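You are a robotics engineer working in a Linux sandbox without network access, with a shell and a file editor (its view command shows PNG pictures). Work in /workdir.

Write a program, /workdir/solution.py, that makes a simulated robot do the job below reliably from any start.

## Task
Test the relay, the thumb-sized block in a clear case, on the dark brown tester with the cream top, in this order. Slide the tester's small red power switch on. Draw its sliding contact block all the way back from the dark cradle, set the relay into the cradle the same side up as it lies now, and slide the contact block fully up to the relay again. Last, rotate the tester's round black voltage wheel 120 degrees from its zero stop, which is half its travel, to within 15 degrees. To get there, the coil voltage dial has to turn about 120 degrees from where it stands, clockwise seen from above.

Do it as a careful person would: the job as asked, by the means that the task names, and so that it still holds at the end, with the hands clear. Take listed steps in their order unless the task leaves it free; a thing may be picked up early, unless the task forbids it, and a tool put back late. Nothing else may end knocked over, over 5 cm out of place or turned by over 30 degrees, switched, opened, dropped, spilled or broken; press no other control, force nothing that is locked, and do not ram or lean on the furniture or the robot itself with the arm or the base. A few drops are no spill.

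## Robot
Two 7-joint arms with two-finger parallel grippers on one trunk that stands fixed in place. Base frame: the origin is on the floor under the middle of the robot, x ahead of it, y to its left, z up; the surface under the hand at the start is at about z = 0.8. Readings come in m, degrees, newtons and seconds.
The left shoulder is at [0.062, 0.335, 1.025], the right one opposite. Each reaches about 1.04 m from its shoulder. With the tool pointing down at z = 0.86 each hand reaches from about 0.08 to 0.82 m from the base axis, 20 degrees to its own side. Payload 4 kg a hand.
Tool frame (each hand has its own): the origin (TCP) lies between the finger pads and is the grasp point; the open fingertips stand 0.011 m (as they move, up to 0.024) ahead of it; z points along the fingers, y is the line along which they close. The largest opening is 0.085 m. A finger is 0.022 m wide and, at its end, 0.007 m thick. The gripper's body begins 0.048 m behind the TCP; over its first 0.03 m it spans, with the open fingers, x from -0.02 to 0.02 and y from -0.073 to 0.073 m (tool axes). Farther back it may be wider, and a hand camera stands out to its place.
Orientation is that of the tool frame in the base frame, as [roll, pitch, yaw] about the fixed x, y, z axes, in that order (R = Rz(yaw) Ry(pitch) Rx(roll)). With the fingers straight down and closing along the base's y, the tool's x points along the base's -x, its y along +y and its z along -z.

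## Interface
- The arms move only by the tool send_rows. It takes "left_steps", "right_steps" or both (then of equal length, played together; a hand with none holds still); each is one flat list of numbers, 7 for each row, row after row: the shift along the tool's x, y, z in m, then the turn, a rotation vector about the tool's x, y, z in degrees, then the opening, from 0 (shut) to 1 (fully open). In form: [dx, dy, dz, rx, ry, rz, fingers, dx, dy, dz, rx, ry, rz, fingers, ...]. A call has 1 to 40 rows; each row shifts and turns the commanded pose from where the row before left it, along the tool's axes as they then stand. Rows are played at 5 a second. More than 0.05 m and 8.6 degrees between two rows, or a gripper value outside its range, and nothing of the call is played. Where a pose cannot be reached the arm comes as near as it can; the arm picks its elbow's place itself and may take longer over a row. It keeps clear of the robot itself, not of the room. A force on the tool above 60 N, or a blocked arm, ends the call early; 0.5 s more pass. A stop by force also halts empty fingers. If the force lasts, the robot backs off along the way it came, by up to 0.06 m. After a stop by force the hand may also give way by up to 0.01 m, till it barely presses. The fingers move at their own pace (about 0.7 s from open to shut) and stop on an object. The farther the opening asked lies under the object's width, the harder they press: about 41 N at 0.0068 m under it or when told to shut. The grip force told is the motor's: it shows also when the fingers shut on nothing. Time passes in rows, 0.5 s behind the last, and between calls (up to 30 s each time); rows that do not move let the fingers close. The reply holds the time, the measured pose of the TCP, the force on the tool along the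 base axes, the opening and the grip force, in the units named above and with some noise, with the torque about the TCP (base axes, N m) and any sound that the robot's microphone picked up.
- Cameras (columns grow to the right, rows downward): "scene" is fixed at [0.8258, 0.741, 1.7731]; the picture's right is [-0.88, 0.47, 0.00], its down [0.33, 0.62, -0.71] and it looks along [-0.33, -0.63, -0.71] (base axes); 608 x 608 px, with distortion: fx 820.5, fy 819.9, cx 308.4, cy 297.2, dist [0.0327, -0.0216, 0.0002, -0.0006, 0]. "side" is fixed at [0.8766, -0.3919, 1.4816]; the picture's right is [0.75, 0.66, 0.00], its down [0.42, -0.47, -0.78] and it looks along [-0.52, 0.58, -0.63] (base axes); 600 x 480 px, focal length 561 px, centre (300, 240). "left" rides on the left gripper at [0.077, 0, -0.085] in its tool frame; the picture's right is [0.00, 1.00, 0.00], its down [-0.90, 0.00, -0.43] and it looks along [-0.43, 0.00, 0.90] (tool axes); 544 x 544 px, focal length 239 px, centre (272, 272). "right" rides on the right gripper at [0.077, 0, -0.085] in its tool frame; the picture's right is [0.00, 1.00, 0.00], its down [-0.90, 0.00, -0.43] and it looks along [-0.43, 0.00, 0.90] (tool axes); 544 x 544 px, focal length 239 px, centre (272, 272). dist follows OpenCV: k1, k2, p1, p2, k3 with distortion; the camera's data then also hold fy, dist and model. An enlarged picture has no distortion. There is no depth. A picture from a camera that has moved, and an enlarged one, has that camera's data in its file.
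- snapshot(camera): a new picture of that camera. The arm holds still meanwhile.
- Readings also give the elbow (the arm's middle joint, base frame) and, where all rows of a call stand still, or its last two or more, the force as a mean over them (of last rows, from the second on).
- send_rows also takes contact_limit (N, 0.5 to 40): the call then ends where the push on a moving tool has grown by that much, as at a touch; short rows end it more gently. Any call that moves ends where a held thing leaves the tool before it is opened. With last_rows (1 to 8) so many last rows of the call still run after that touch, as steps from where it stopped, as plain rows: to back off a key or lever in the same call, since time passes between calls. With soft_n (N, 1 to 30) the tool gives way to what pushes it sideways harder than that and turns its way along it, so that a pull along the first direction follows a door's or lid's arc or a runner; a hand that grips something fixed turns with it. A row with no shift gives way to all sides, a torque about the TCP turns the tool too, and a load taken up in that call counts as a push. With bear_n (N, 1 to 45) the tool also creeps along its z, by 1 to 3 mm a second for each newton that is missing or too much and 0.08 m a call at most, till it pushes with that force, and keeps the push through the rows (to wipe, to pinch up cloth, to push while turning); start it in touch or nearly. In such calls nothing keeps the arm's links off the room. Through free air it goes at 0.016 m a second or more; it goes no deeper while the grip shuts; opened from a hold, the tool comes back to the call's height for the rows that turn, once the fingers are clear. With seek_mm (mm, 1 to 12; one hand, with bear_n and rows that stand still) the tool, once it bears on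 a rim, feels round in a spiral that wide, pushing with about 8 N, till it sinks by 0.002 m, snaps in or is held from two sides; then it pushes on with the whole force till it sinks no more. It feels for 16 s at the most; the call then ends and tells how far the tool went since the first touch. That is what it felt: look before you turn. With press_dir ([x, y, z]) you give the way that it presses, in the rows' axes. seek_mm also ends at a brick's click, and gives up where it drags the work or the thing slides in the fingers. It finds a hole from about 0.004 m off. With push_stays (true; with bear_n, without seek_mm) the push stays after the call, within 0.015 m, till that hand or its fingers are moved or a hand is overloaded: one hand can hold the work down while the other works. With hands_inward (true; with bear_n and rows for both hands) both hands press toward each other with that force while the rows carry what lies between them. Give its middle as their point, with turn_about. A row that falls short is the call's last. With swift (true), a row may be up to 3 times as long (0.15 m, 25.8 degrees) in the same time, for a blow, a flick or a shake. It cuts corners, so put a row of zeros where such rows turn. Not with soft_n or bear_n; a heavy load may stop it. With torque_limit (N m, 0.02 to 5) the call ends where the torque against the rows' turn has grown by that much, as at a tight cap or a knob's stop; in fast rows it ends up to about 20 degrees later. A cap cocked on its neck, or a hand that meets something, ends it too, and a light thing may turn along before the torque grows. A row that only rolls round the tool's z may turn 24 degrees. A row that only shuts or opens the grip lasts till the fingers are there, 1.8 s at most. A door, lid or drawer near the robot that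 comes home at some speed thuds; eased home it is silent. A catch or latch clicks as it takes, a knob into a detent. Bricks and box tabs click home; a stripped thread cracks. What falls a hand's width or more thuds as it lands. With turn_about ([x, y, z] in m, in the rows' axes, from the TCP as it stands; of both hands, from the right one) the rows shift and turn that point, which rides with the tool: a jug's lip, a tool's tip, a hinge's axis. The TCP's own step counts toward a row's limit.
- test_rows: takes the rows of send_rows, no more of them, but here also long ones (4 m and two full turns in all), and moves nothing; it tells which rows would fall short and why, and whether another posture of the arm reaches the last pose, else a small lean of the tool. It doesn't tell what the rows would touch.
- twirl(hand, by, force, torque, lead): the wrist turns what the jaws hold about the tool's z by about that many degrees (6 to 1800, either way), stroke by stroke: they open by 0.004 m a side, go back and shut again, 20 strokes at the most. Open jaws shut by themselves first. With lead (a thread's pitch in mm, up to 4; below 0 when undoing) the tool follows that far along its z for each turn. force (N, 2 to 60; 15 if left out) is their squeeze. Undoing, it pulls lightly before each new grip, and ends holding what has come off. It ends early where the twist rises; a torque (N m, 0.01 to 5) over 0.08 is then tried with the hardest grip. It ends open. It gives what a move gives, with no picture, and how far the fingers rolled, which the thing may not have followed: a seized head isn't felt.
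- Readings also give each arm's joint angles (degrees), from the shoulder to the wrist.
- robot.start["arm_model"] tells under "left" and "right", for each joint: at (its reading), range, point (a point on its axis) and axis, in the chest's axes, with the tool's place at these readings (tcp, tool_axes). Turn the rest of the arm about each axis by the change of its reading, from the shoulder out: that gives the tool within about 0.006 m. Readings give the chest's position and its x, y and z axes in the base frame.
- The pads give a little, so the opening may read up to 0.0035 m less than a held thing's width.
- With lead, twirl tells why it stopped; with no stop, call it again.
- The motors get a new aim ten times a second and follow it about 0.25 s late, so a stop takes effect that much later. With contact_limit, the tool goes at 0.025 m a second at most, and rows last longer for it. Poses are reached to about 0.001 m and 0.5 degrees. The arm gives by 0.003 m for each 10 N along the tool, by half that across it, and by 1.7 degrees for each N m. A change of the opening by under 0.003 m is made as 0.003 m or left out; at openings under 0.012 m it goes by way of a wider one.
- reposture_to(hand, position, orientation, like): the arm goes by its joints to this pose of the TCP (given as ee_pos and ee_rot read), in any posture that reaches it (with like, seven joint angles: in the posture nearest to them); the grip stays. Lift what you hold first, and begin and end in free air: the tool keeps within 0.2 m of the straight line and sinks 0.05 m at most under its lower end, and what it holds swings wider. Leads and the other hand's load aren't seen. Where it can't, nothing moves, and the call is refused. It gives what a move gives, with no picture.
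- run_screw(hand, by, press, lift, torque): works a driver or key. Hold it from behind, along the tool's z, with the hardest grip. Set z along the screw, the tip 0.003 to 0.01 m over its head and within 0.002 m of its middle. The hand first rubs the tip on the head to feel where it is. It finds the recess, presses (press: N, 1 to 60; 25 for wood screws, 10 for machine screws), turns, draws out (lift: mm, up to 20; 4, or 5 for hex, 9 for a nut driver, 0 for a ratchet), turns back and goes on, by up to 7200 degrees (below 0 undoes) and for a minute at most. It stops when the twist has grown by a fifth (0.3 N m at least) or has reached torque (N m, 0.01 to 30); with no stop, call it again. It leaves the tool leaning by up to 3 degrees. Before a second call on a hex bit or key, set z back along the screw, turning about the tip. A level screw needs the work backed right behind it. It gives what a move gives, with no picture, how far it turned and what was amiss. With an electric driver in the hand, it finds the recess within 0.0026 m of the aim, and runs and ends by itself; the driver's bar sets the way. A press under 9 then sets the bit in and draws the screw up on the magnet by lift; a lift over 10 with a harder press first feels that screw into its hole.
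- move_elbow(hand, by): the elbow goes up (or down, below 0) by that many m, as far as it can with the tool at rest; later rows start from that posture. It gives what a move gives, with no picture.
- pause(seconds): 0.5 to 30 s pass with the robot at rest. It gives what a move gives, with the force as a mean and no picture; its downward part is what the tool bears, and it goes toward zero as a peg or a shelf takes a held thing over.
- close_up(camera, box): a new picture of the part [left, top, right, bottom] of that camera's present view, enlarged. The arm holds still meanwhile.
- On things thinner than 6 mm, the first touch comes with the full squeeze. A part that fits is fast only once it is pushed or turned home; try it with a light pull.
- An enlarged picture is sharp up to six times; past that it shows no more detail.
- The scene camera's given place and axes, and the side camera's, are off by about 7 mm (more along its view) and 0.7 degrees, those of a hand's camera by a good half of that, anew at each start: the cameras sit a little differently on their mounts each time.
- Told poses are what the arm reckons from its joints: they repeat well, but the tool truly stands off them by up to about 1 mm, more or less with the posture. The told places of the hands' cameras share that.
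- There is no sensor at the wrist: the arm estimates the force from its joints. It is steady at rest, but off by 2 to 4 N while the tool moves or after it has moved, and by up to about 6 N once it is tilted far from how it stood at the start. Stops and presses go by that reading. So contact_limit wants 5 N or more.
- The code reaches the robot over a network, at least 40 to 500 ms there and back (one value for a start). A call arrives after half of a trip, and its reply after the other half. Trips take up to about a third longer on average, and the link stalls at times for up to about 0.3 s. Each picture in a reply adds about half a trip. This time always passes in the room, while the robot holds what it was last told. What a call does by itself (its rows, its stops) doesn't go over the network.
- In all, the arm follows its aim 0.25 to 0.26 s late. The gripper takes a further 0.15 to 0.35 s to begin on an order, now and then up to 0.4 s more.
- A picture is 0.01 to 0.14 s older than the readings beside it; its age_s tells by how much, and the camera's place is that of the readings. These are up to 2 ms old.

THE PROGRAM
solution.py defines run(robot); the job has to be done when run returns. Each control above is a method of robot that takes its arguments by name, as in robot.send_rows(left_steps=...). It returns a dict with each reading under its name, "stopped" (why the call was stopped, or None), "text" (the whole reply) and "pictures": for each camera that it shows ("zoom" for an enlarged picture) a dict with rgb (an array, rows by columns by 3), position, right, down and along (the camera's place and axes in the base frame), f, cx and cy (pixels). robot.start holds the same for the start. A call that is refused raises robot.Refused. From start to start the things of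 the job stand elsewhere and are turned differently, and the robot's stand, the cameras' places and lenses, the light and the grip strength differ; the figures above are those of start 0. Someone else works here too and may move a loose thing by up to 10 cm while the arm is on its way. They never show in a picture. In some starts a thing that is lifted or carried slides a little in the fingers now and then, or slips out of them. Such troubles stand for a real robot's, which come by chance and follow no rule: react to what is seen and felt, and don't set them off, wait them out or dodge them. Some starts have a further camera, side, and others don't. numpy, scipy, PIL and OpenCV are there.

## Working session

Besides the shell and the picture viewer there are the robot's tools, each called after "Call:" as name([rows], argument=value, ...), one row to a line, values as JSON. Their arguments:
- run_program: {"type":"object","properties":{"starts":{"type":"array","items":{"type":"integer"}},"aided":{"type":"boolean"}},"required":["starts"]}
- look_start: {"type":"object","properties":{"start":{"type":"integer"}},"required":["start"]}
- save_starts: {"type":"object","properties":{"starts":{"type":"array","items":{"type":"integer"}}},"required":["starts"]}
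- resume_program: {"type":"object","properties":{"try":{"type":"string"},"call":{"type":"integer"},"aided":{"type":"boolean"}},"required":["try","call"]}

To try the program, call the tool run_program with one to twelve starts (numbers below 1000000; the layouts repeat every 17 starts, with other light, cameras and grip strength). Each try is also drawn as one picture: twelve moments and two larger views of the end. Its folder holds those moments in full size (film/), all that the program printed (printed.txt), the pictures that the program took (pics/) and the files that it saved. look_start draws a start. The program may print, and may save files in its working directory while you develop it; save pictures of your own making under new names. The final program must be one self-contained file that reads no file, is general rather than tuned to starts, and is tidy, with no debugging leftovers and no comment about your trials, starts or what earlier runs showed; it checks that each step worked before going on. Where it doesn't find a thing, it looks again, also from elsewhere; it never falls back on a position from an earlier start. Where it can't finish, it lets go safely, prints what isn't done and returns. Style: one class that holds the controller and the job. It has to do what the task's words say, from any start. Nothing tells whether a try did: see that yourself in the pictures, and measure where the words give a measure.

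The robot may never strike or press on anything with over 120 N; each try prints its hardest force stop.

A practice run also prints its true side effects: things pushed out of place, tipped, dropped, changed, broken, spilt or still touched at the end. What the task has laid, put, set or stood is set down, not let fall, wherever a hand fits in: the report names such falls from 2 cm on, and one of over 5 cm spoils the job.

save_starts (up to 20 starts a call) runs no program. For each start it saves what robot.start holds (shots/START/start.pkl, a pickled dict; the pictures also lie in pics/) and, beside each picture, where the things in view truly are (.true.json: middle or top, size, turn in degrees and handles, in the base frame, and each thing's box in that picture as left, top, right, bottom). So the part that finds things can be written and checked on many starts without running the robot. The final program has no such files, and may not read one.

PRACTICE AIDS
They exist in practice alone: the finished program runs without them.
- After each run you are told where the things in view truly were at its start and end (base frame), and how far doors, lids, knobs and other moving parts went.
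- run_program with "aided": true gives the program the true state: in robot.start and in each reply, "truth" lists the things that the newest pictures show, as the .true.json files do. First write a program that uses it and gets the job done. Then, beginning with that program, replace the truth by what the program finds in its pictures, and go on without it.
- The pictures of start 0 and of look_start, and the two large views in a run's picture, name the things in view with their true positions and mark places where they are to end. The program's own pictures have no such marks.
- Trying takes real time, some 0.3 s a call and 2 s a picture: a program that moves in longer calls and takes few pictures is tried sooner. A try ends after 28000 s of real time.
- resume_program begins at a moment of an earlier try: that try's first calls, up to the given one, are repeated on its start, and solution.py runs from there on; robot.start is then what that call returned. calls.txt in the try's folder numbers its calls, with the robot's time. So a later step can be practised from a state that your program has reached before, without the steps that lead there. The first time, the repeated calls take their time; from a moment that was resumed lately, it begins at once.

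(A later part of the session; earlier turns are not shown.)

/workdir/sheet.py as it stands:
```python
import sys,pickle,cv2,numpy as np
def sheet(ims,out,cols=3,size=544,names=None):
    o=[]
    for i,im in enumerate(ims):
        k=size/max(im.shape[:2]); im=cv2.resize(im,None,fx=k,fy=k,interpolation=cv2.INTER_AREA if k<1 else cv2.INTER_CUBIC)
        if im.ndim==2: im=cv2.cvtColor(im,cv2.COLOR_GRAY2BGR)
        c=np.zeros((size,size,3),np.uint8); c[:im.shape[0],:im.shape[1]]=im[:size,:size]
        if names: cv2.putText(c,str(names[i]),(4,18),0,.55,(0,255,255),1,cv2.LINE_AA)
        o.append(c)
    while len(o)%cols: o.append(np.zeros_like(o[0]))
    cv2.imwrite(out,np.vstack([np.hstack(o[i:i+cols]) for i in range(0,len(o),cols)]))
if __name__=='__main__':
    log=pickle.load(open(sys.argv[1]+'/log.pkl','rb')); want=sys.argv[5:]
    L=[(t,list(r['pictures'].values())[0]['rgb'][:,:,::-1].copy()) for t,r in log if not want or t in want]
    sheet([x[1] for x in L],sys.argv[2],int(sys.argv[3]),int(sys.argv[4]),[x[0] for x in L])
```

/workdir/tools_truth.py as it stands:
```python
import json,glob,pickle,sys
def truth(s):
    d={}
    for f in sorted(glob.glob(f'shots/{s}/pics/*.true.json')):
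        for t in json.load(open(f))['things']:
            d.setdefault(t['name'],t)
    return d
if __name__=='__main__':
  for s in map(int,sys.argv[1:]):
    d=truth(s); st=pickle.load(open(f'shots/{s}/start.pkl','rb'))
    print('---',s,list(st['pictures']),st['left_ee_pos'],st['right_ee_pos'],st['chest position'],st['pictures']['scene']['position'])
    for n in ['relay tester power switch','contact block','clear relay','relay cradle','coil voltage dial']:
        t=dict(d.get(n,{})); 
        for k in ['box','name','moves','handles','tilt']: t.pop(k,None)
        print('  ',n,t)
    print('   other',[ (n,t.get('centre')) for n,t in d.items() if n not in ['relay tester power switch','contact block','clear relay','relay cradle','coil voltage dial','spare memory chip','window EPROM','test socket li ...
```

View /workdir/v/a.png

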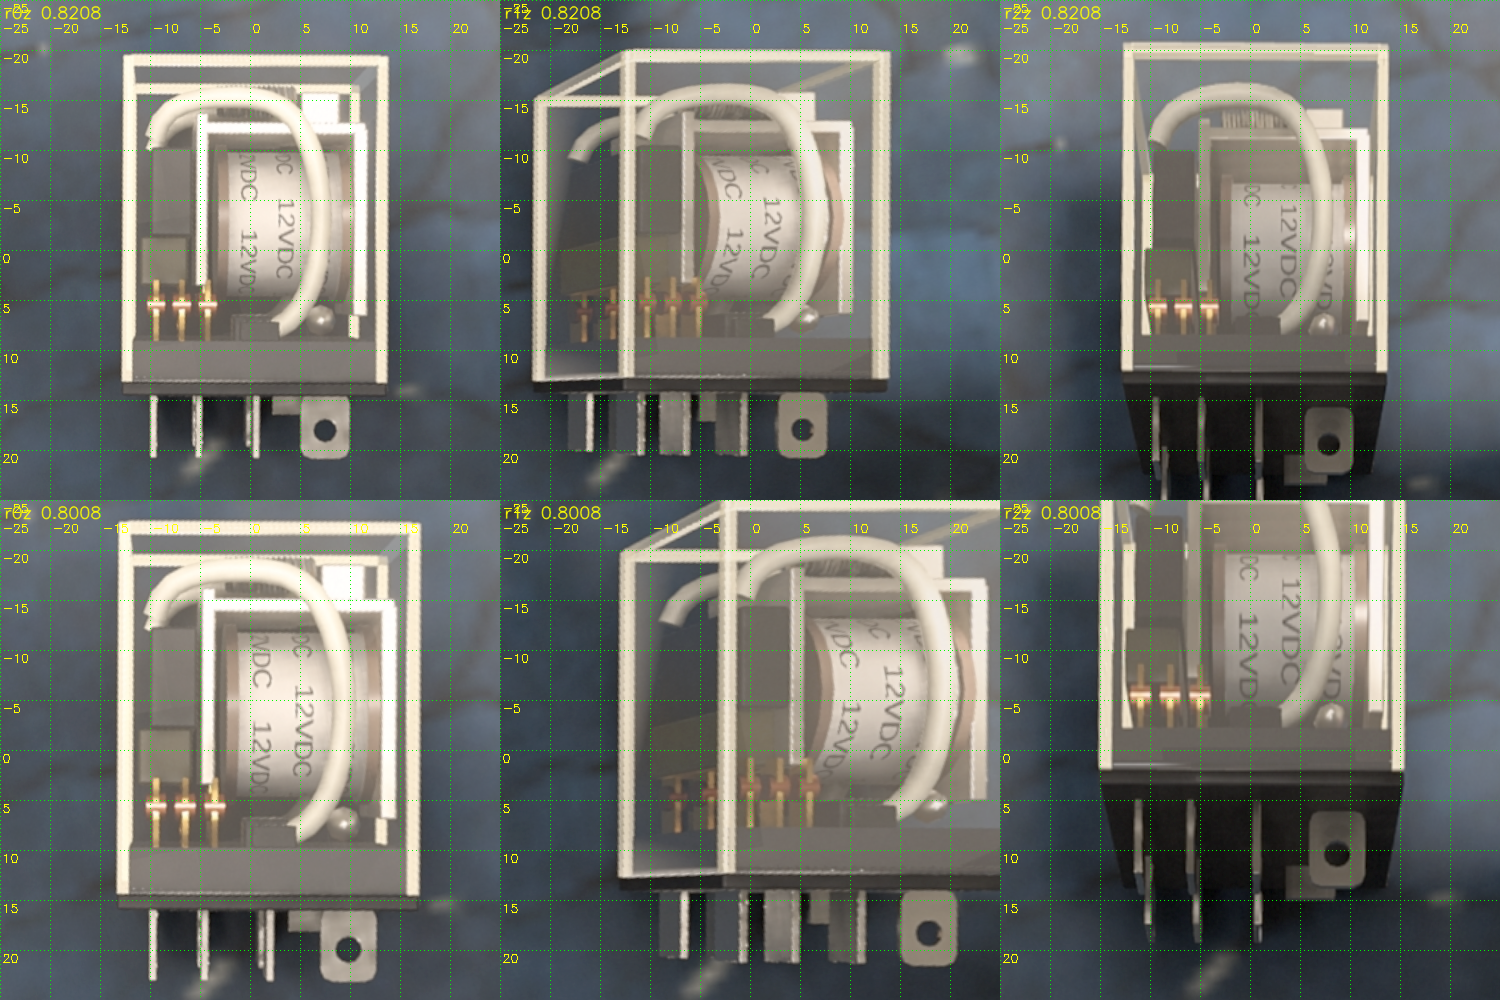

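```bash
cd /workdir; cat > p_head.py <<'E'
"""Test the relay: power on, block back, relay into the cradle, block up, dial to half travel.

The left hand does the job. Its camera is calibrated on the tester's panel, every part is
measured in that camera's pictures, and each step is checked before the next begins.

Frames: the tester's has its origin in the middle of the panel, z up and x along the way
the contact block is drawn back. The relay's has its origin under its middle, z up and x
toward the pins. Lengths are in m, angles in degrees.
"""
import cv2
import numpy as np
from scipy.optimize import least_squares
from scipy.spatial.transform import Rotation

MM = 0.001

# The bench, and the shade of the desk lamp over it (tester's frame, seen from above).
BENCH_Z = 0.8
LAMP = np.array([-163, -214, 0]) * MM

# The tester. Boxes are (x0, x1, y0, y1, z0, z1).
PANEL_HEIGHT = 38 * MM
CREAM = np.array([-54, 66, -76, 76]) * MM
DISPLAY = np.array([32, 52.3, -65, 1]) * MM
CRADLE = np.array([-35, 13, 32.5, 63.5, 3, 6]) * MM
SWITCH_OFF = np.array([-40.5, -31.5, 2.8, 12.8, 1, 12]) * MM
SWITCH_WAY, SWITCH_TRAVEL = np.array([0, -1, 0]), 12 * MM
HANDLE_BACK = np.array([32.5, 40.5, 39.7, 55.7, 24, 38.5]) * MM
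BLOCK_WAY, BLOCK_TRAVEL = np.array([-1, 0, 0]), 20 * MM
DIAL_TOP, DIAL_WIDTH = np.array([-16, -48, 16]) * MM, 20 * MM
DIAL_ZERO, DIAL_GOAL = 120.0, 120.0

# The relay: its bright case edges, the white wire under its top, and its pins.
RELAY_LENGTH, RELAY_WIDTH, RELAY_HEIGHT = 40 * MM, 26.4 * MM, 21 * MM
RELAY_EDGES = [[(12.5, y, z), (-19.5, y, z)] for y in (-12.6, 12.6) for z in (0.6, 20.4)] + [
    [(-19.5, -12.6, 0.6), (-19.5, 12.6, 0.6), (-19.5, 12.6, 20.4), (-19.5, -12.6, 20.4),
     (-19.5, -12.6, 0.6)]]
RELAY_WIRE = [[(-11, -10.3, 18.5), (-14, -8.3, 19), (-15.4, -3, 19), (-15, 1, 19), (-12.5, 4.5, 19),
               (-8, 6.3, 19), (-3, 6.8, 19), (2, 6.2, 19), (5.5, 4.8, 19), (7.7, 2.8, 18.5)]]
RELAY_PINS = [[(14.5, y, 18), (20, y, 18)] for y in (-10.2, -5.6, 0.2)]

# The gripper.
FULL_OPENING = 85 * MM
TIP_AHEAD = 24 * MM
TOOL_DOWN = np.diag([-1.0, 1.0, -1.0, 1.0])


def frame(position=(0, 0, 0), yaw=0.0, pitch=0.0, roll=0.0):
    """A 4 x 4 pose; with arrays for arguments, a stack of them."""
    angles = np.stack(np.broadcast_arrays(roll, pitch, yaw), -1)
    pose = np.zeros(angles.shape[:-1] + (4, 4))
    pose[..., :3, :3] = Rotation.from_euler("xyz", angles, degrees=True).as_matrix()
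    pose[..., :3, 3] = position
    pose[..., 3, 3] = 1
    return pose


def carry(pose, points):
    return np.asarray(points) @ pose[:3, :3].T + pose[:3, 3]


def heading(pose):
    """The yaw of a pose, read from its y axis so that a pitch doesn't change it."""
    return np.degrees(np.arctan2(-pose[0, 1], pose[1, 1]))


def wrap(angle, low=-180.0, period=360.0):
    return (angle - low) % period + low


def corners(box):
    return np.array([(x, y, z) for x in box[:2] for y in box[2:4] for z in box[4:]])


def along_lines(lines, spacing):
    """Evenly spread points on polylines, and the direction of the line at each."""
    points, tangents = [], []
    for line in lines:
        for a, b in zip(np.array(line[:-1], float), np.array(line[1:], float)):
            length = np.linalg.norm(b - a)
            count = max(1, round(length / spacing))
            points += [a + (b - a) * (i + 0.5) / count for i in range(count)]
            tangents += [(b - a) / length] * count
    return np.array(points), np.array(tangents)


class RelayTest:
E
cat > p_see.py <<'E'
    # ------------------------------------------------------------------ pictures

    def picture(self, camera, raw):
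        """A picture with its camera's pose; a hand's camera is placed by its calibrated mount."""
        if camera in self.mount:
            pose = self.tool(camera) @ self.mount[camera]
        else:
            pose = self.told_pose(raw)
        return dict(raw, pose=pose)

    @staticmethod
    def told_pose(raw):
        pose = frame(raw["position"])
        axes = np.column_stack([raw["right"], raw["down"], raw["along"]])
        pose[:3, :3] = Rotation.from_matrix(axes).as_matrix()
        return pose

    def snapshot(self, camera):
        return self.picture(camera, self.robot.snapshot(camera=camera)["pictures"][camera])

    def close_up(self, camera, centre, radius):
        """An enlarged picture of the ball around a point, or None if that is out of view."""
        whole = self.picture(camera, self.robot.start["pictures"][camera])
        size = np.array(whole["rgb"].shape[1::-1])
        middle = self.project(whole, centre)
        if (middle < 0).any() or (middle > size).any():
            return None
        side = int(np.clip(2 * radius * self.pixels_per_m(whole, centre), 60, size.min()))
        left, top = (int(v) for v in np.clip(middle - side / 2, 0, size - side))
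        reply = self.robot.close_up(camera=camera, box=[left, top, left + side, top + side])
        return self.picture(camera, reply["pictures"]["zoom"])

    @staticmethod
    def project(pic, points):
        """The (column, row) of base-frame points; those behind the camera land far outside."""
        local = (np.asarray(points) - pic["pose"][:3, 3]) @ pic["pose"][:3, :3]
        flat = local[..., :2] / np.maximum(local[..., 2:], 1e-4)
        if pic.get("dist") is not None:
            r2 = np.minimum((flat ** 2).sum(-1, keepdims=True), 1.0)
            flat = flat * (1 + pic["dist"][0] * r2 + pic["dist"][1] * r2 ** 2)
        return flat * (pic["f"], pic.get("fy", pic["f"])) + (pic["cx"] - 0.5, pic["cy"] - 0.5)

    @staticmethod
    def pixels_per_m(pic, point):
        return pic["f"] / max((point - pic["pose"][:3, 3]) @ pic["pose"][:3, 2], 0.01)

    @staticmethod
    def sample(image, pixels):
        """Image values at a table of (column, row) pairs; NaN outside the image."""
        pixels = np.clip(pixels, -1e4, 1e4).astype(np.float32)
        return cv2.remap(image, pixels, None, cv2.INTER_LINEAR, borderValue=np.nan)

    def channel(self, pic, weights, point, blur):
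        """A mix of the log colours, which shadows only offset, blurred by a length at a point."""
        image = np.log(pic["rgb"].astype(np.float32) + 10) @ np.float32(weights)
        return cv2.GaussianBlur(image, (0, 0), max(0.5, blur * self.pixels_per_m(pic, point)))

    def plan_view(self, pic, weights, centre, radius, step):
        """The level plane through centre as seen from above, and the place of each cell."""
        ticks = np.arange(-round(radius / step), round(radius / step) + 1) * step
        x, y = np.meshgrid(ticks, ticks)
        places = np.stack([x, y, 0 * x], -1) + centre
        image = self.channel(pic, weights, centre, step / 3)
        return self.sample(image, self.project(pic, places)), places

    # ------------------------------------------------------------------ finding the tester

    @staticmethod
    def local_contrast(image, sigma):
        seen = np.isfinite(image).astype(np.float32)
        image = np.nan_to_num(image)
        mean = cv2.GaussianBlur(image, (0, 0), sigma) / (cv2.GaussianBlur(seen, (0, 0), sigma) + 1e-3)
        return np.tanh((image - mean) / 0.4) * seen

    def panel_pattern(self, step):
        """The light and dark of the tester's top, with x to the right and y downward."""
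        x, y = np.meshgrid(*[np.arange(-round(r / step), round(r / step) + 1) * step
                             for r in (72 * MM, 82 * MM)])

        def within(box, margin=0.0):
            return ((x > box[0] - margin) & (x < box[1] + margin)
                    & (y > box[2] - margin) & (y < box[3] + margin))

        light = within(CREAM) & ~within(CRADLE, 2 * MM)
        light &= ~within(DISPLAY) | within(DISPLAY, -2 * MM)
        light &= ~within(SWITCH_OFF[:4] - (0, 0, SWITCH_TRAVEL, 0), 1.5 * MM)
        light &= np.hypot(x - DIAL_TOP[0], y - DIAL_TOP[1]) > 12 * MM
        pattern = cv2.GaussianBlur(light.astype(np.float32), (0, 0), 1.0)
        pattern = self.local_contrast(pattern, 15 * MM / step)
        return (pattern - pattern.mean()) / np.linalg.norm(pattern - pattern.mean())

    def spot_tester(self, pic, centre, radius, step=3 * MM):
        """The tester's rough pose in a picture and how well it matches, from 0 to 1."""
        plan, places = self.plan_view(pic, (0.4, 0.6, 0), centre, radius, step)
        plan = self.local_contrast(plan, 15 * MM / step)
        pattern = self.panel_pattern(step)
        middle = len(plan) // 2
        best = (0.0, None)
        for yaw in range(0, 360, 4):
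            turned = cv2.warpAffine(plan, cv2.getRotationMatrix2D((middle, middle), yaw, 1), plan.shape)
            energy = cv2.boxFilter(turned ** 2, -1, pattern.shape[::-1], normalize=False)
            match = cv2.filter2D(turned, -1, pattern, borderType=cv2.BORDER_CONSTANT)
            match /= np.sqrt(energy + 0.05 * pattern.size)
            row, column = np.unravel_index(match.argmax(), match.shape)
            if match[row, column] > best[0]:
                offset = frame(places[row, column] - centre)
                best = (match[row, column], frame(centre, yaw) @ offset)
        return best

    @staticmethod
    def panel_edges():
        """Points on the rim of the cream face and of the display, with normals toward the cream."""
        rings = [[(x0, y0, 0), (x1, y0, 0), (x1, y1, 0), (x0, y1, 0), (x0, y0, 0)]
                 for x0, x1, y0, y1 in (CREAM, DISPLAY)]
        points, tangents = along_lines([rings[0], rings[1][::-1]], 4 * MM)
        return points, np.cross((0, 0, 1), tangents)

    def trace_edges(self, pic, tester, reach):
        """The camera's ray to the best dark-to-cream step near each edge point; NaN for none."""
        points, normals = self.panel_edges()
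        offsets = np.linspace(-reach, reach, 61)
        pixels = self.project(pic, carry(tester, points[:, None] + normals[:, None] * offsets[:, None]))
        green = cv2.GaussianBlur(pic["rgb"][..., 1].astype(np.float32), (0, 0), 1.0)
        profile = self.sample(green, pixels)
        rise = np.nan_to_num(np.gradient(profile ** 2.2, axis=1))
        each, at = np.arange(len(points)), rise.argmax(1)
        clear = (at > 1) & (at < 59) & (profile[:, -1] > 1.1 * profile[:, 0])
        flat = (pixels[each, at] + 0.5 - (pic["cx"], pic["cy"])) / pic["f"]
        return np.where(clear[:, None], np.column_stack([flat, np.ones(len(flat))]), np.nan)

    def edge_misfit(self, rays, camera, tester):
        """How far, in mm, each ray meets the panel from its edge; NaN where there is no ray."""
        points, normals = self.panel_edges()
        view = np.linalg.inv(tester) @ camera
        rays = rays @ view[:3, :3].T
        hits = view[:3, 3] - rays * (view[2, 3] / rays[:, 2:])
        return ((hits - points) * normals).sum(1) / MM

    @staticmethod
    def nudge(values):
        """A small pose from x, y, z in mm and yaw, pitch, roll in degrees."""
        return frame(values[:3] * MM, *values[3:6])

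    def fit_panel(self, pic, tester, level):
        """Fit the panel's edges: the tester's pose, the edge rays, and the share that fits.

        A level fit only slides and turns the tester on the bench; the other frees all six axes.
        """
        free = np.eye(6)[[0, 1, 3]] if level else np.eye(6)
        for reach in (7, 4, 2, 1.5):
            rays = self.trace_edges(pic, tester, reach * MM)
            fit = least_squares(
                lambda v: np.nan_to_num(self.edge_misfit(rays, pic["pose"], tester @ self.nudge(v @ free))),
                np.zeros(len(free)), loss="cauchy", f_scale=reach / 7)
            tester = tester @ self.nudge(fit.x @ free)
        fits = np.abs(self.edge_misfit(rays, pic["pose"], tester)) < 0.6
        return tester, np.where(fits[:, None], rays, np.nan), fits.mean()

    # ------------------------------------------------------------------ reading the controls

    def slider_position(self, pic, weights, box, way, travel):
        """How far a knob has slid: where its outline stands out most. None if it doesn't."""
        image = self.channel(pic, weights, carry(self.tester, corners(box).mean(0)), 0.3 * MM)
        margin = 0.8 * MM * self.pixels_per_m(pic, carry(self.tester, corners(box).mean(0)))
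        shifts = np.arange(-3 * MM, travel + 3 * MM, 0.1 * MM)
        contrast = []
        for shift in shifts:
            outline = self.project(pic, carry(self.tester, corners(box) + way * shift))
            hull = cv2.convexHull(outline.astype(np.float32))[:, 0]
            points, tangents = along_lines([np.vstack([hull, hull[:1]])], margin / 2)
            inward = tangents[:, ::-1] * (-margin, margin)
            inside, outside = self.sample(image, np.stack([points + inward, points - inward]))
            contrast.append(np.nan_to_num(np.tanh((inside - outside) / 0.6)).mean())
        contrast = np.array(contrast)
        if contrast.max() < 0.25:
            return None
        return shifts[contrast >= 0.95 * contrast.max()].mean()

    def dial_angle(self, pic):
        """How far the dial's white pointer has turned clockwise from zero. None if unseen."""
        image = self.channel(pic, (0.3, 0.4, 0.3), carry(self.tester, DIAL_TOP), 0.3 * MM)
        angles = np.arange(-40.0, 320.0)
        way = np.radians(DIAL_ZERO - angles)[:, None, None]
        radial = np.concatenate([np.cos(way), np.sin(way), 0 * way], -1)
        line = DIAL_TOP + radial * np.linspace(2, 8, 13)[:, None] * MM
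        across = np.cross((0, 0, 1), radial)

        def shade(offset):
            return self.sample(image, self.project(pic, carry(self.tester, line + across * offset * MM)))

        ridge = np.max([np.nan_to_num(shade(o) - np.maximum(shade(o - 1.5), shade(o + 1.5))).mean(1)
                        for o in np.linspace(-0.8, 0.8, 9)], 0)
        return angles[ridge.argmax()] if ridge.max() > 0.2 else None

    # ------------------------------------------------------------------ finding the relay

    def relay_blobs(self, pic, centre, radius, count=4):
        """Places where a pale, relay-sized patch stands out from the blue bench, best first."""
        step = 2 * MM
        plan, places = self.plan_view(pic, (1.2, 0, -1), centre, radius, step)
        seen = np.isfinite(plan)
        if not seen.any():
            return []
        plan = np.where(seen, plan, np.median(plan[seen]))
        inner = cv2.GaussianBlur(plan, (0, 0), 7 * MM / step)
        angles = np.linspace(0, 2 * np.pi, 12, endpoint=False)
        ring = np.sort([np.roll(inner, (round(20 * np.sin(a)), round(20 * np.cos(a))), (0, 1))
                        for a in angles], 0)
        contrast = np.where(seen, inner - ring[7] - (ring[7] - ring[2]), 0)
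        peaks = (contrast == cv2.dilate(contrast, np.ones((21, 21)))) & (contrast > 0.12)
        return list(places[peaks][np.argsort(-contrast[peaks])][:count])

    def relay_match(self, pic, poses, blur):
        """For each of a stack of poses, how well the relay's bright lines show there (up to 1)."""
        points, tangents = along_lines(RELAY_EDGES + RELAY_WIRE + RELAY_PINS, 4.0 if blur > 0.5 else 2.0)
        middle = poses[:, :3, 3].mean(0)
        image = self.channel(pic, (0.6, 0.4, 0), middle, blur * MM)
        margin = (1.0 + 1.4 * blur) * MM * self.pixels_per_m(pic, middle)
        model = np.vstack([points, points + tangents]).T * MM
        match = []
        for part in np.array_split(poses, len(poses) // 2000 + 1):
            placed = (part[:, :3, :3] @ model + part[:, :3, 3:]).transpose(0, 2, 1)
            on, ahead = np.split(self.project(pic, placed), 2, axis=1)
            across = (ahead - on)[..., ::-1] * (1, -1)
            across *= margin / (np.linalg.norm(across, axis=-1, keepdims=True) + 1e-6)
            line = self.sample(image, on)
            sides = [np.tanh((line - self.sample(image, on + s * across)) / 0.35) for s in (1, -1)]
            match.append(np.nan_to_num(sides[0] + sides[1]).mean(1) / 2)
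        return np.concatenate(match)

    def fit_relay(self, pic, guess, spans):
        """The best relay pose near a guess, and its match.

        spans gives the reach of the search along x, y, z (mm) and in yaw and pitch.
        """
        steps = np.array([1.25, 1.25, 1.25, 5.0, 5.0])
        pivot = frame((0, 0, RELAY_HEIGHT / 2))

        def around(pose, spans, steps):
            ticks = [np.arange(-(span // step), span // step + 1) * step for span, step in zip(spans, steps)]
            grid = np.stack(np.meshgrid(*ticks), -1).reshape(-1, 5)
            return pose @ pivot @ frame(grid[:, :3] * MM, grid[:, 3], grid[:, 4]) @ np.linalg.inv(pivot)

        poses = around(guess, spans, steps)
        match = self.relay_match(pic, poses, 0.7)
        fits = []
        for _ in range(3):
            pose = poses[match.argmax()]
            alike = np.abs(poses[:, :3] - pose[:3]).max(1) < (0.35, 0.35, 0.35, 4 * MM)
            match = np.where(alike.all(1), -1, match)
            for shrink in (0.4, 0.125):
                near = around(pose, 3.1 * shrink * steps * (np.array(spans) > 0), shrink * steps)
                fine = self.relay_match(pic, near, 0.3)
                pose = near[fine.argmax()]
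            fits.append((fine.max(), pose))
        return max(fits, key=lambda fit: fit[0])

E
cat > offline.py <<'E'
import numpy as np,pickle,os,time,types
src=open('p_head.py').read()+open('p_see.py').read()
exec(src)
from tools_truth import truth
np.set_printoptions(precision=3,suppress=True,linewidth=200)
J=RelayTest(); J.mount={}
starts=sorted(map(int,os.listdir('shots')))
def load(s): return pickle.load(open(f'shots/{s}/start.pkl','rb'))
def true_tester(s):
    c=truth(s)['relay cradle']; return frame([c['top'][0],c['top'][1],.838],c['yaw']+90)@frame([.012,-.048,0])
E
cat > t1.py <<'E'
from offline import *
t0=time.time()
for s in starts:
    st=load(s); T=true_tester(s); rel=np.array(truth(s)['clear relay']['centre']); o=f'{s:6d} '
    for c in ['scene','side','left','right']:
        p=J.picture(c,st['pictures'][c]); sc,P=J.spot_tester(p,np.array([.5,0,.838]),.5,4*MM)
        B=J.relay_blobs(p,np.array([.45,0,.812]),.4); d=[np.linalg.norm((b-rel)[:2]) for b in B]; k=int(np.argmin(d)) if d and min(d)<.035 else -1
        o+=f'| {c[:2]} {sc:.2f} {np.linalg.norm(P[:2,3]-T[:2,3])*1000:4.0f} {wrap(heading(P)-heading(T)):4.0f}  b{k:2d}/{len(B)} {d[k]*1000 if k>=0 else 0:2.0f} '
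    print(o)
print(time.time()-t0)
E
python3 t1.py
```

```text
     0 | sc 0.54   10    0  b 3/4 12 | si 0.45    2    0  b 2/4  9 | le 0.54    2   -4  b 2/4  2 | ri 0.44  266   88  b-1/4  0 
     1 | sc 0.51   11    0  b-1/4  0 | si 0.57    4    0  b 1/4  2 | le 0.56    4    0  b 1/4  8 | ri 0.43  323   88  b-1/4  0 
     2 | sc 0.60   26    0  b 0/4 21 | si 0.64    6    0  b-1/4  0 | le 0.50    6    4  b 2/4  8 | ri 0.49  360 -180  b-1/4  0 
     3 | sc 0.55   12   -1  b 2/4 18 | si 0.52    5   -1  b 1/4  6 | le 0.66    1   -1  b 1/4  2 | ri 0.42  359  179  b 0/4 11 
     4 | sc 0.54   13    4  b 1/4  9 | si 0.50    2   -4  b 1/4  7 | le 0.40    8    0  b 1/4  7 | ri 0.47  360 -180  b-1/4  0 
     5 | sc 0.42  685 -180  b 2/4 17 | si 0.42    2   -4  b 3/4 16 | le 0.38    9   -4  b 2/4  9 | ri 0.49    4    0  b-1/4  0 
     6 | sc 0.58    6    0  b 0/4  4 | si 0.49    4    0  b 3/4 13 | le 0.55    4    0  b 1/4  8 | ri 0.47  352 -180  b-1/4  0 
     7 | sc 0.55   13    0  b-1/4  0 | si 0.53    9    0  b 2/4 19 | le 0.49    0    0  b 1/4  4 | ri 0.47  360 -180  b-1/4  0 
     8 | sc 0.55    8    0  b 1/4 21 | si 0.52    9    0  b-1/4  0 | le 0.47    4    0  b 1/4  9 | ri 0.43  330   92  b-1/4  0 
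     9 | sc 0.55    3    0  b 3/4 15 | si 0.49    3    0  b 3/4  6 | le 0.52    3    0  b 2/4  7 | ri 0.48    6    0  b-1/4  0 
    10 | sc 0.54    7    0  b 3/4 12 | si 0.54    7    0  b 1/4 19 | le 0.61    8    0  b 1/4  9 | ri 0.44    1   -4  b-1/4  0 
    11 | sc 0.53    7    0  b 1/4  7 | si 0.49    7   -4  b 1/4  7 | le 0.43    6    0  b-1/4  0 | ri 0.46  348 -180  b 3/4 14 
    12 | sc 0.48  312    0  b 1/4 12 | si 0.55    6    0  b 1/4  9 | le 0.51    6    0  b 2/4  9 | ri 0.44  364 -180  b-1/4  0 
    13 | sc 0.51   14    0  b 1/4 21 | si 0.47   18    0  b-1/4  0 | le 0.50    6   -4  b 1/4  5 | ri 0.43  314   92  b-1/4  0 
    14 | sc 0.54   13    0  b 2/4  9 | si 0.63    4    0  b 2/4  5 | le 0.42  382    0  b 1/4  4 | ri 0.40  331   88  b-1/4  0 
    15 | sc 0.52   16    0  b 1/4 28 | si 0.56   16    0  b-1/4  0 | le 0.39  160   52  b 3/4  1 | ri 0.50    8    0  b-1/4  0 
    16 | sc 0.48    9    0  b 1/4  8 | si 0.48    6    0  b 3/4  3 | le 0.47   14    0  b 1/4 14 | ri 0.50  260   88  b 2/4 22 
    17 | sc 0.56    2    0  b 1/4  7 | si 0.49    4    0  b 2/4  4 | le 0.39  352 -180  b 1/4  4 | ri 0.47  356 -180  b-1/4  0 
    18 | sc 0.54   20    4  b 2/4 16 | si 0.56    4    0  b 0/4  5 | le 0.46   10   -4  b 1/4  5 | ri 0.45  356 -180  b-1/4  0 
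    19 | sc 0.56    4    0  b 1/4 11 | si 0.45    0    0  b-1/4  0 | le 0.44    9    0  b 2/4  7 | ri 0.51    9    0  b-1/4  0 
    20 | sc 0.52   12   -1  b 2/4 14 | si 0.49    9   -1  b 1/4  6 | le 0.64    9   -1  b 1/4  6 | ri 0.40  372  179  b 1/4 16 
    21 | sc 0.47    6   -4  b 0/4  9 | si 0.50    9    0  b 0/4 11 | le 0.50    4    0  b 1/4 10 | ri 0.41  327   88  b-1/4  0 
    22 | sc 0.51    9    0  b-1/4  0 | si 0.48    6    0  b 3/4  8 | le 0.50    9    0  b 2/4  8 | ri 0.48    4    0  b-1/4  0 
    23 | sc 0.46   11    0  b 0/4 23 | si 0.50   12    0  b 2/4 13 | le 0.47    8    0  b 1/4  6 | ri 0.47  356 -180  b 1/4 11 
    24 | sc 0.56    6    0  b-1/4  0 | si 0.50    7   -4  b 1/4  7 | le 0.46    9    0  b 1/4 16 | ri 0.46  352 -180  b-1/4  0 
    25 | sc 0.62   12    0  b 1/4  8 | si 0.48   14    0  b 3/4 10 | le 0.43    0    0  b 1/4  9 | ri 0.44  360 -180  b-1/4  0 
    26 | sc 0.44   42    0  b-1/4  0 | si 0.46    3    0  b-1/4  0 | le 0.59    3    0  b 1/4  7 | ri 0.43  358 -180  b-1/4  0 
    27 | sc 0.50    3    4  b 1/4 11 | si 0.52    2    0  b-1/4  0 | le 0.44    4    0  b-1/4  0 | ri 0.47  358 -180  b-1/4  0 
    28 | sc 0.59    6    0  b 1/4 13 | si 0.50    4    0  b 2/4 10 | le 0.56    7    0  b 2/4  4 | ri 0.47  337  -92  b-1/4  0 
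    29 | sc 0.52   16    0  b 2/4  8 | si 0.52    4    0  b-1/4  0 | le 0.41  386    0  b 2/4  2 | ri 0.50   13    0  b-1/4  0 
    30 | sc 0.47   13    0  b-1/4  0 | si 0.47    8    0  b 2/4 16 | le 0.55    6    0  b 2/4  4 | ri 0.48  352 -180  b-1/4  0 
    31 | sc 0.49   25    0  b 0/4 21 | si 0.54    6    0  b-1/4  0 | le 0.50    6    0  b 2/4  8 | ri 0.57   12    0  b-1/4  0 
    32 | sc 0.44   13    0  b 0/4 12 | si 0.56    4    0  b-1/4  0 | le 0.54    4    0  b 1/4  4 | ri 0.48  356 -180  b 0/4 16 
    33 | sc 0.50  322    0  b 0/4 12 | si 0.53    6    0  b-1/4  0 | le 0.41   12   -4  b 1/4 12 | ri 0.41  237   84  b 2/4  4 
  1000 | sc 0.56   18    0  b 1/4 26 | si 0.53   11    0  b-1/4  0 | le 0.53    6    0  b 1/4  1 | ri 0.42  327  -88  b-1/4  0 
 50001 | sc 0.60   14    0  b-1/4  0 | si 0.52    4    0  b 1/4  6 | le 0.55   11    0  b 1/4 13 | ri 0.44    6   -4  b-1/4  0 
777777 | sc 0.58    4    0  b 1/4  7 | si 0.48    8    0  b 3/4  8 | le 0.52    6    0  b 2/4 19 | ri 0.47  362 -180  b-1/4  0 
52.75898027420044
```

```bash
cd /workdir; cat > t2.py <<'E'
from offline import *
from sheet import sheet
ims=[];nm=[]
for s,c in [(5,'scene'),(12,'scene'),(14,'left'),(22,'scene')]:
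    st=load(s); p=J.picture(c,st['pictures'][c])
    pl,P=J.plan_view(p,(.4,.6,0),np.array([.5,0,.838]),.4,.003); ims.append(np.uint8(127+127*J.local_contrast(pl,5))); nm.append(f'{s}{c}')
    pl,P=J.plan_view(p,(1.2,0,-1),np.array([.5,0,.812]),.4,.002); ims.append(np.uint8(np.clip(np.nan_to_num(pl)*150,0,255))); nm.append('chroma')
pt=J.panel_pattern(.003); ims.append(np.uint8(127+127*pt/abs(pt).max())); nm.append('pat')
sheet(ims,'v/a.png',3,420,nm)
E
python3 t2.py
```

```text
(no output)
```

View /workdir/v/a.png

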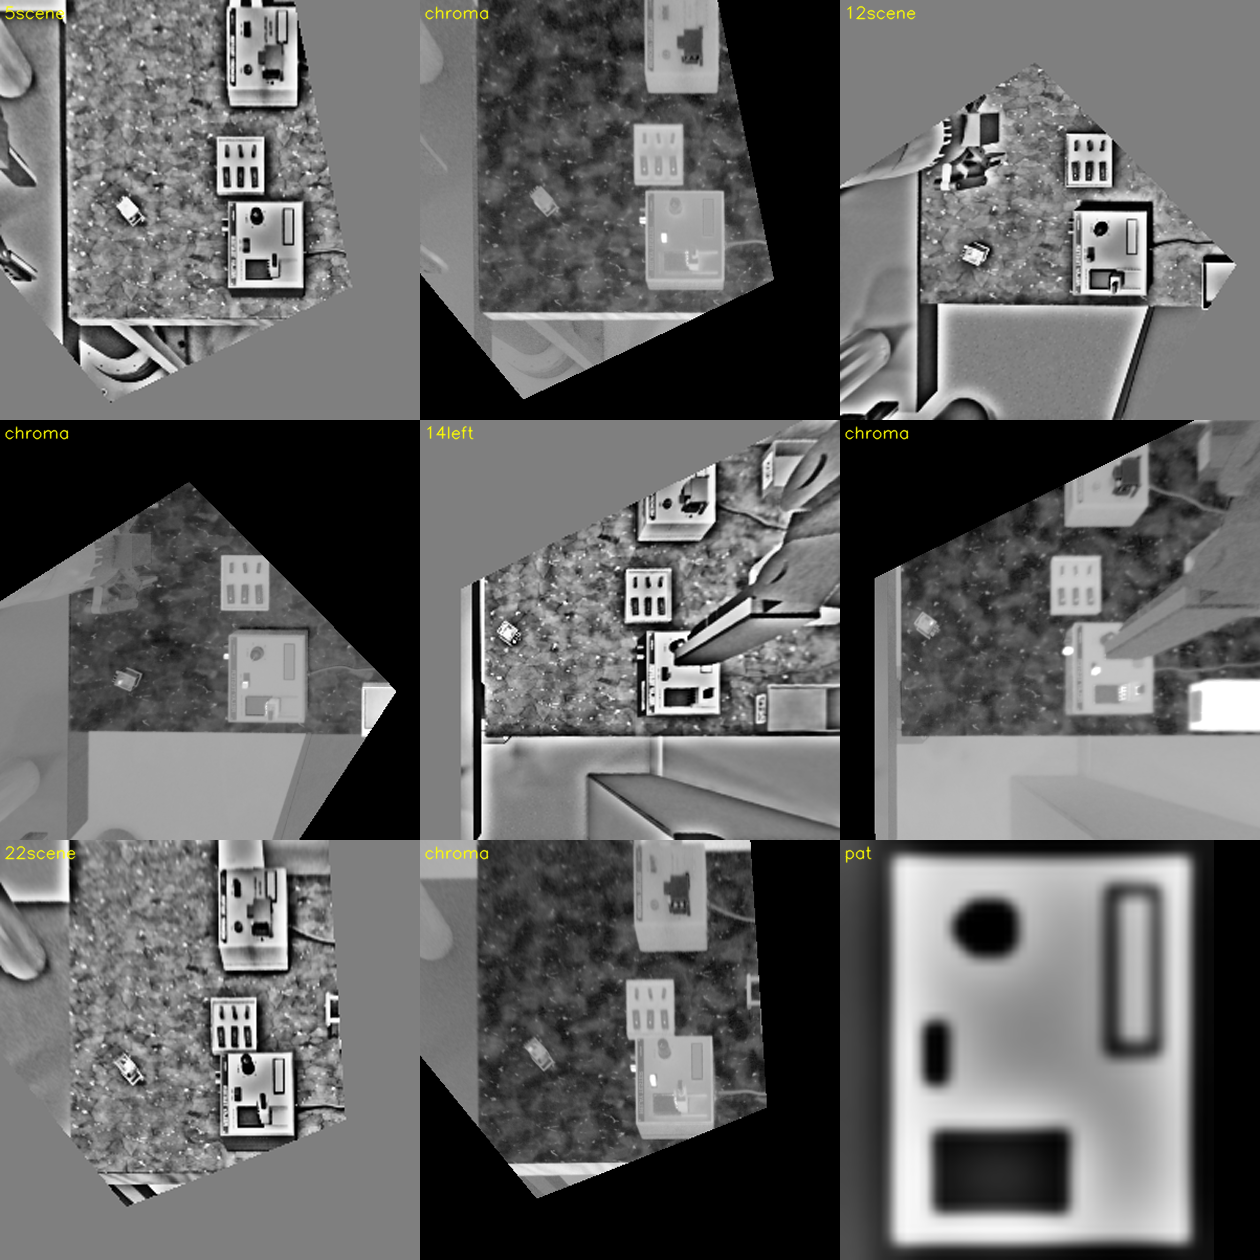

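```bash
cd /workdir; python3 - <<'E'
s=open('p_see.py').read()
a=s.index("        light = within(CREAM)"); b=s.index("        pattern = self.local_contrast(pattern")
s=s[:a]+'''        light = within(CREAM) & ~within(CRADLE[:4] - (0, 8 * MM, 0, 0), 2 * MM)
        light &= ~within(DISPLAY) | within(DISPLAY, -2 * MM)
        light &= ~within(SWITCH_OFF[:4] - (0, 0, SWITCH_TRAVEL, 0), 1.5 * MM)
        light &= np.hypot(x - DIAL_TOP[0], y - DIAL_TOP[1]) > 12 * MM
        pattern = cv2.GaussianBlur(light.astype(np.float32), (0, 0), 0.8)
'''+s[b:]
s=s.replace("for r in (72 * MM, 82 * MM)","for r in (70 * MM, 80 * MM)")
s=s.replace("""        pattern = self.local_contrast(pattern, 15 * MM / step)
        return (pattern - pattern.mean()) / np.linalg.norm(pattern - pattern.mean())""","""        pattern = self.local_contrast(pattern, 6 * MM / step) * (x > CREAM[0] - 4 * MM)
        return (pattern - pattern.mean()) / np.linalg.norm(pattern - pattern.mean())""")
s=s.replace("plan = self.local_contrast(plan, 15 * MM / step)","plan = self.local_contrast(plan, 6 * MM / step)")
s=s.replace("range(0, 360, 4)","range(0, 360, 3)")
a=s.index("        plan = np.where(seen, plan, np.median"); b=s.index("        return list(places[peaks]")
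s=s[:a]+'''        bench = np.percentile(plan[seen], 10)
        pale = np.where(seen, np.clip((plan - bench) / 0.5, 0.3, 1), 0.3)
        inner = cv2.GaussianBlur(pale, (0, 0), 6 * MM / step)
        angles = np.linspace(0, 2 * np.pi, 12, endpoint=False)
        ring = np.sort([np.roll(inner, (round(20 * np.sin(a)), round(20 * np.cos(a))), (0, 1))
                        for a in angles], 0)
        contrast = inner - ring[[6, 8, 10]].mean(0)
        peaks = (contrast == cv2.dilate(contrast, np.ones((21, 21)))) & (contrast > 0.1)
'''+s[b:]
open('p_see.py','w').write(s)
E
sed -i 's/.5,4\*MM)/.5,3*MM)/' t1.py; python3 t1.py
```

```text
     0 | sc 0.44    6    0  b 0/4  7 | si 0.31    5   -3  b 0/4 13 | le 0.59    2    0  b 0/4  5 | ri 0.29  310  -90  b-1/4  0 
     1 | sc 0.44   12    0  b 0/4 18 | si 0.49    5    0  b 0/4  5 | le 0.43    4    0  b 0/4  9 | ri 0.43  356 -180  b 0/4 17 
     2 | sc 0.51   26    0  b 0/4 19 | si 0.57    6    0  b 1/4 17 | le 0.41    8    0  b 0/4  7 | ri 0.47  362 -180  b 1/4  7 
     3 | sc 0.49   12    0  b 0/4 16 | si 0.46    2    0  b 0/4  4 | le 0.57    4    0  b 1/4  8 | ri 0.39  362 -180  b 0/4  6 
     4 | sc 0.45   13    0  b 0/4 19 | si 0.41    4    0  b 0/4 11 | le 0.35    7    0  b 0/4 11 | ri 0.43  362 -180  b-1/4  0 
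     5 | sc 0.37  353 -180  b 0/4 14 | si 0.31  302  -90  b 0/4 13 | le 0.34   25  -90  b 0/4 10 | ri 0.43    5    0  b-1/4  0 
     6 | sc 0.50    6    0  b 0/4  6 | si 0.39    4    0  b 0/4 14 | le 0.41    2    0  b 0/4  6 | ri 0.43  356 -180  b 0/4 13 
     7 | sc 0.42   11   -3  b 0/4  4 | si 0.44   12    0  b 0/4 21 | le 0.41    1   -3  b 0/4  4 | ri 0.46  362 -180  b 0/4  3 
     8 | sc 0.45    5    0  b 0/4 13 | si 0.48   10    0  b 0/4  9 | le 0.43    5    0  b 0/4  9 | ri 0.46  356 -180  b-1/4  0 
     9 | sc 0.47    5    0  b 0/4  6 | si 0.40    4    0  b 0/4  2 | le 0.45    3    0  b 0/4  8 | ri 0.43  361 -180  b-1/4  0 
    10 | sc 0.51    7    0  b 0/4 11 | si 0.47    6    0  b 0/4 14 | le 0.55    7    0  b 0/4  9 | ri 0.44  352 -180  b 0/4  5 
    11 | sc 0.46    9    0  b 0/4 13 | si 0.42    4    0  b 0/4  5 | le 0.39    6    0  b-1/4  0 | ri 0.37  329  -90  b 0/4  9 
    12 | sc 0.39  305 -180  b 0/4 12 | si 0.48    8    0  b 0/4  7 | le 0.46    5    0  b 0/4  5 | ri 0.43  368 -180  b 0/4  6 
    13 | sc 0.42   15    0  b 0/4 14 | si 0.40   16    0  b 1/4 14 | le 0.48    5    0  b 0/4  6 | ri 0.44  356 -180  b-1/4  0 
    14 | sc 0.43   12    0  b 0/4 16 | si 0.59    4    0  b 0/4  7 | le 0.39  376 -180  b 0/4  4 | ri 0.33  347   90  b 2/4 17 
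    15 | sc 0.45   16    0  b 0/4 24 | si 0.47   14    0  b 0/4 15 | le 0.34  253   90  b 0/4  6 | ri 0.44  362 -180  b 2/4  2 
    16 | sc 0.38    7    0  b 0/4  6 | si 0.32    5    0  b 0/4  8 | le 0.44   14    0  b 0/4 14 | ri 0.33  333  -90  b 0/4 18 
    17 | sc 0.46    4   -3  b 0/4  1 | si 0.45    3    0  b 0/4  6 | le 0.33  423 -180  b 0/4  2 | ri 0.44  356 -180  b 3/4  2 
    18 | sc 0.51   20    0  b 0/4 19 | si 0.48    4   -3  b 0/4  4 | le 0.44    8    0  b 0/4  4 | ri 0.43  359 -180  b 0/4 12 
    19 | sc 0.48    4    0  b 0/4 11 | si 0.37    4    0  b 0/4  7 | le 0.38  372 -180  b 0/4  5 | ri 0.46    5    0  b 0/4  6 
    20 | sc 0.45   13    0  b 0/4 18 | si 0.41    8    0  b 0/4  3 | le 0.52   10    0  b 0/4  6 | ri 0.34  371 -180  b 1/4 14 
    21 | sc 0.40  274  -90  b 0/4  6 | si 0.40  368 -180  b 0/4  5 | le 0.43    2    0  b 0/4  9 | ri 0.32    5    0  b 0/4  8 
    22 | sc 0.45   11    0  b 1/4 15 | si 0.44    5    0  b 0/4 10 | le 0.43    5    0  b 0/4  3 | ri 0.44  359 -180  b 0/4 16 
    23 | sc 0.33   12    0  b 0/4 28 | si 0.38    8    0  b 0/4 12 | le 0.38    6   -3  b 0/4  3 | ri 0.44  356 -180  b 0/4 12 
    24 | sc 0.45    4    0  b 0/4 14 | si 0.43    8    0  b 0/4  8 | le 0.41   10    0  b 0/4 14 | ri 0.43  353 -180  b 0/4 13 
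    25 | sc 0.52   12   -3  b 0/4 17 | si 0.36   11    0  b 0/4 11 | le 0.39    3    0  b 0/4  8 | ri 0.47  362 -180  b-1/4  0 
    26 | sc 0.33  401 -180  b-1/4  0 | si 0.42    5    0  b 0/4  4 | le 0.57    4    0  b 0/4  6 | ri 0.36  367 -180  b-1/4  0 
    27 | sc 0.40    3    0  b 0/4  5 | si 0.44    4    0  b 0/4  8 | le 0.35    5    0  b 0/4  9 | ri 0.44  358 -180  b 0/4  6 
    28 | sc 0.55    6    0  b 0/4  9 | si 0.47    3    0  b 0/4  7 | le 0.61    6    0  b 0/4  5 | ri 0.37  332  -90  b 1/4  1 
    29 | sc 0.44   12    0  b 0/4 10 | si 0.47    3    0  b 0/4  5 | le 0.35  381 -180  b 0/4  5 | ri 0.45   12    0  b 0/4  9 
    30 | sc 0.39  374 -180  b 0/4  7 | si 0.39    7    0  b 0/4 14 | le 0.54    7    0  b 0/4  4 | ri 0.46  353 -180  b 1/4 12 
    31 | sc 0.42   22    0  b 0/4 20 | si 0.49    6    0  b 0/4  8 | le 0.48    4    0  b 0/4 14 | ri 0.52   11    0  b-1/4  0 
    32 | sc 0.36    7    0  b 0/4  9 | si 0.48    2    0  b 0/4  1 | le 0.42  370 -180  b 0/4  3 | ri 0.47  359 -180  b 0/4 15 
    33 | sc 0.42  317 -180  b 0/4 10 | si 0.47    7    0  b 0/4  9 | le 0.35  256   90  b 0/4  9 | ri 0.33  264  -96  b 0/4  2 
  1000 | sc 0.51   17    0  b 0/4 21 | si 0.42    9    0  b 0/4 23 | le 0.48    6    0  b 0/4  2 | ri 0.29  477    0  b 2/4  8 
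 50001 | sc 0.50   16   -3  b 0/4 22 | si 0.44  309 -180  b 0/4  9 | le 0.46   10    0  b 0/4 15 | ri 0.44  359 -180  b-1/4  0 
777777 | sc 0.58    2    0  b 0/4  3 | si 0.43    8    0  b 0/4  7 | le 0.47    7    0  b 0/4 13 | ri 0.43  361 -180  b 2/4  8 
91.50172019004822
```

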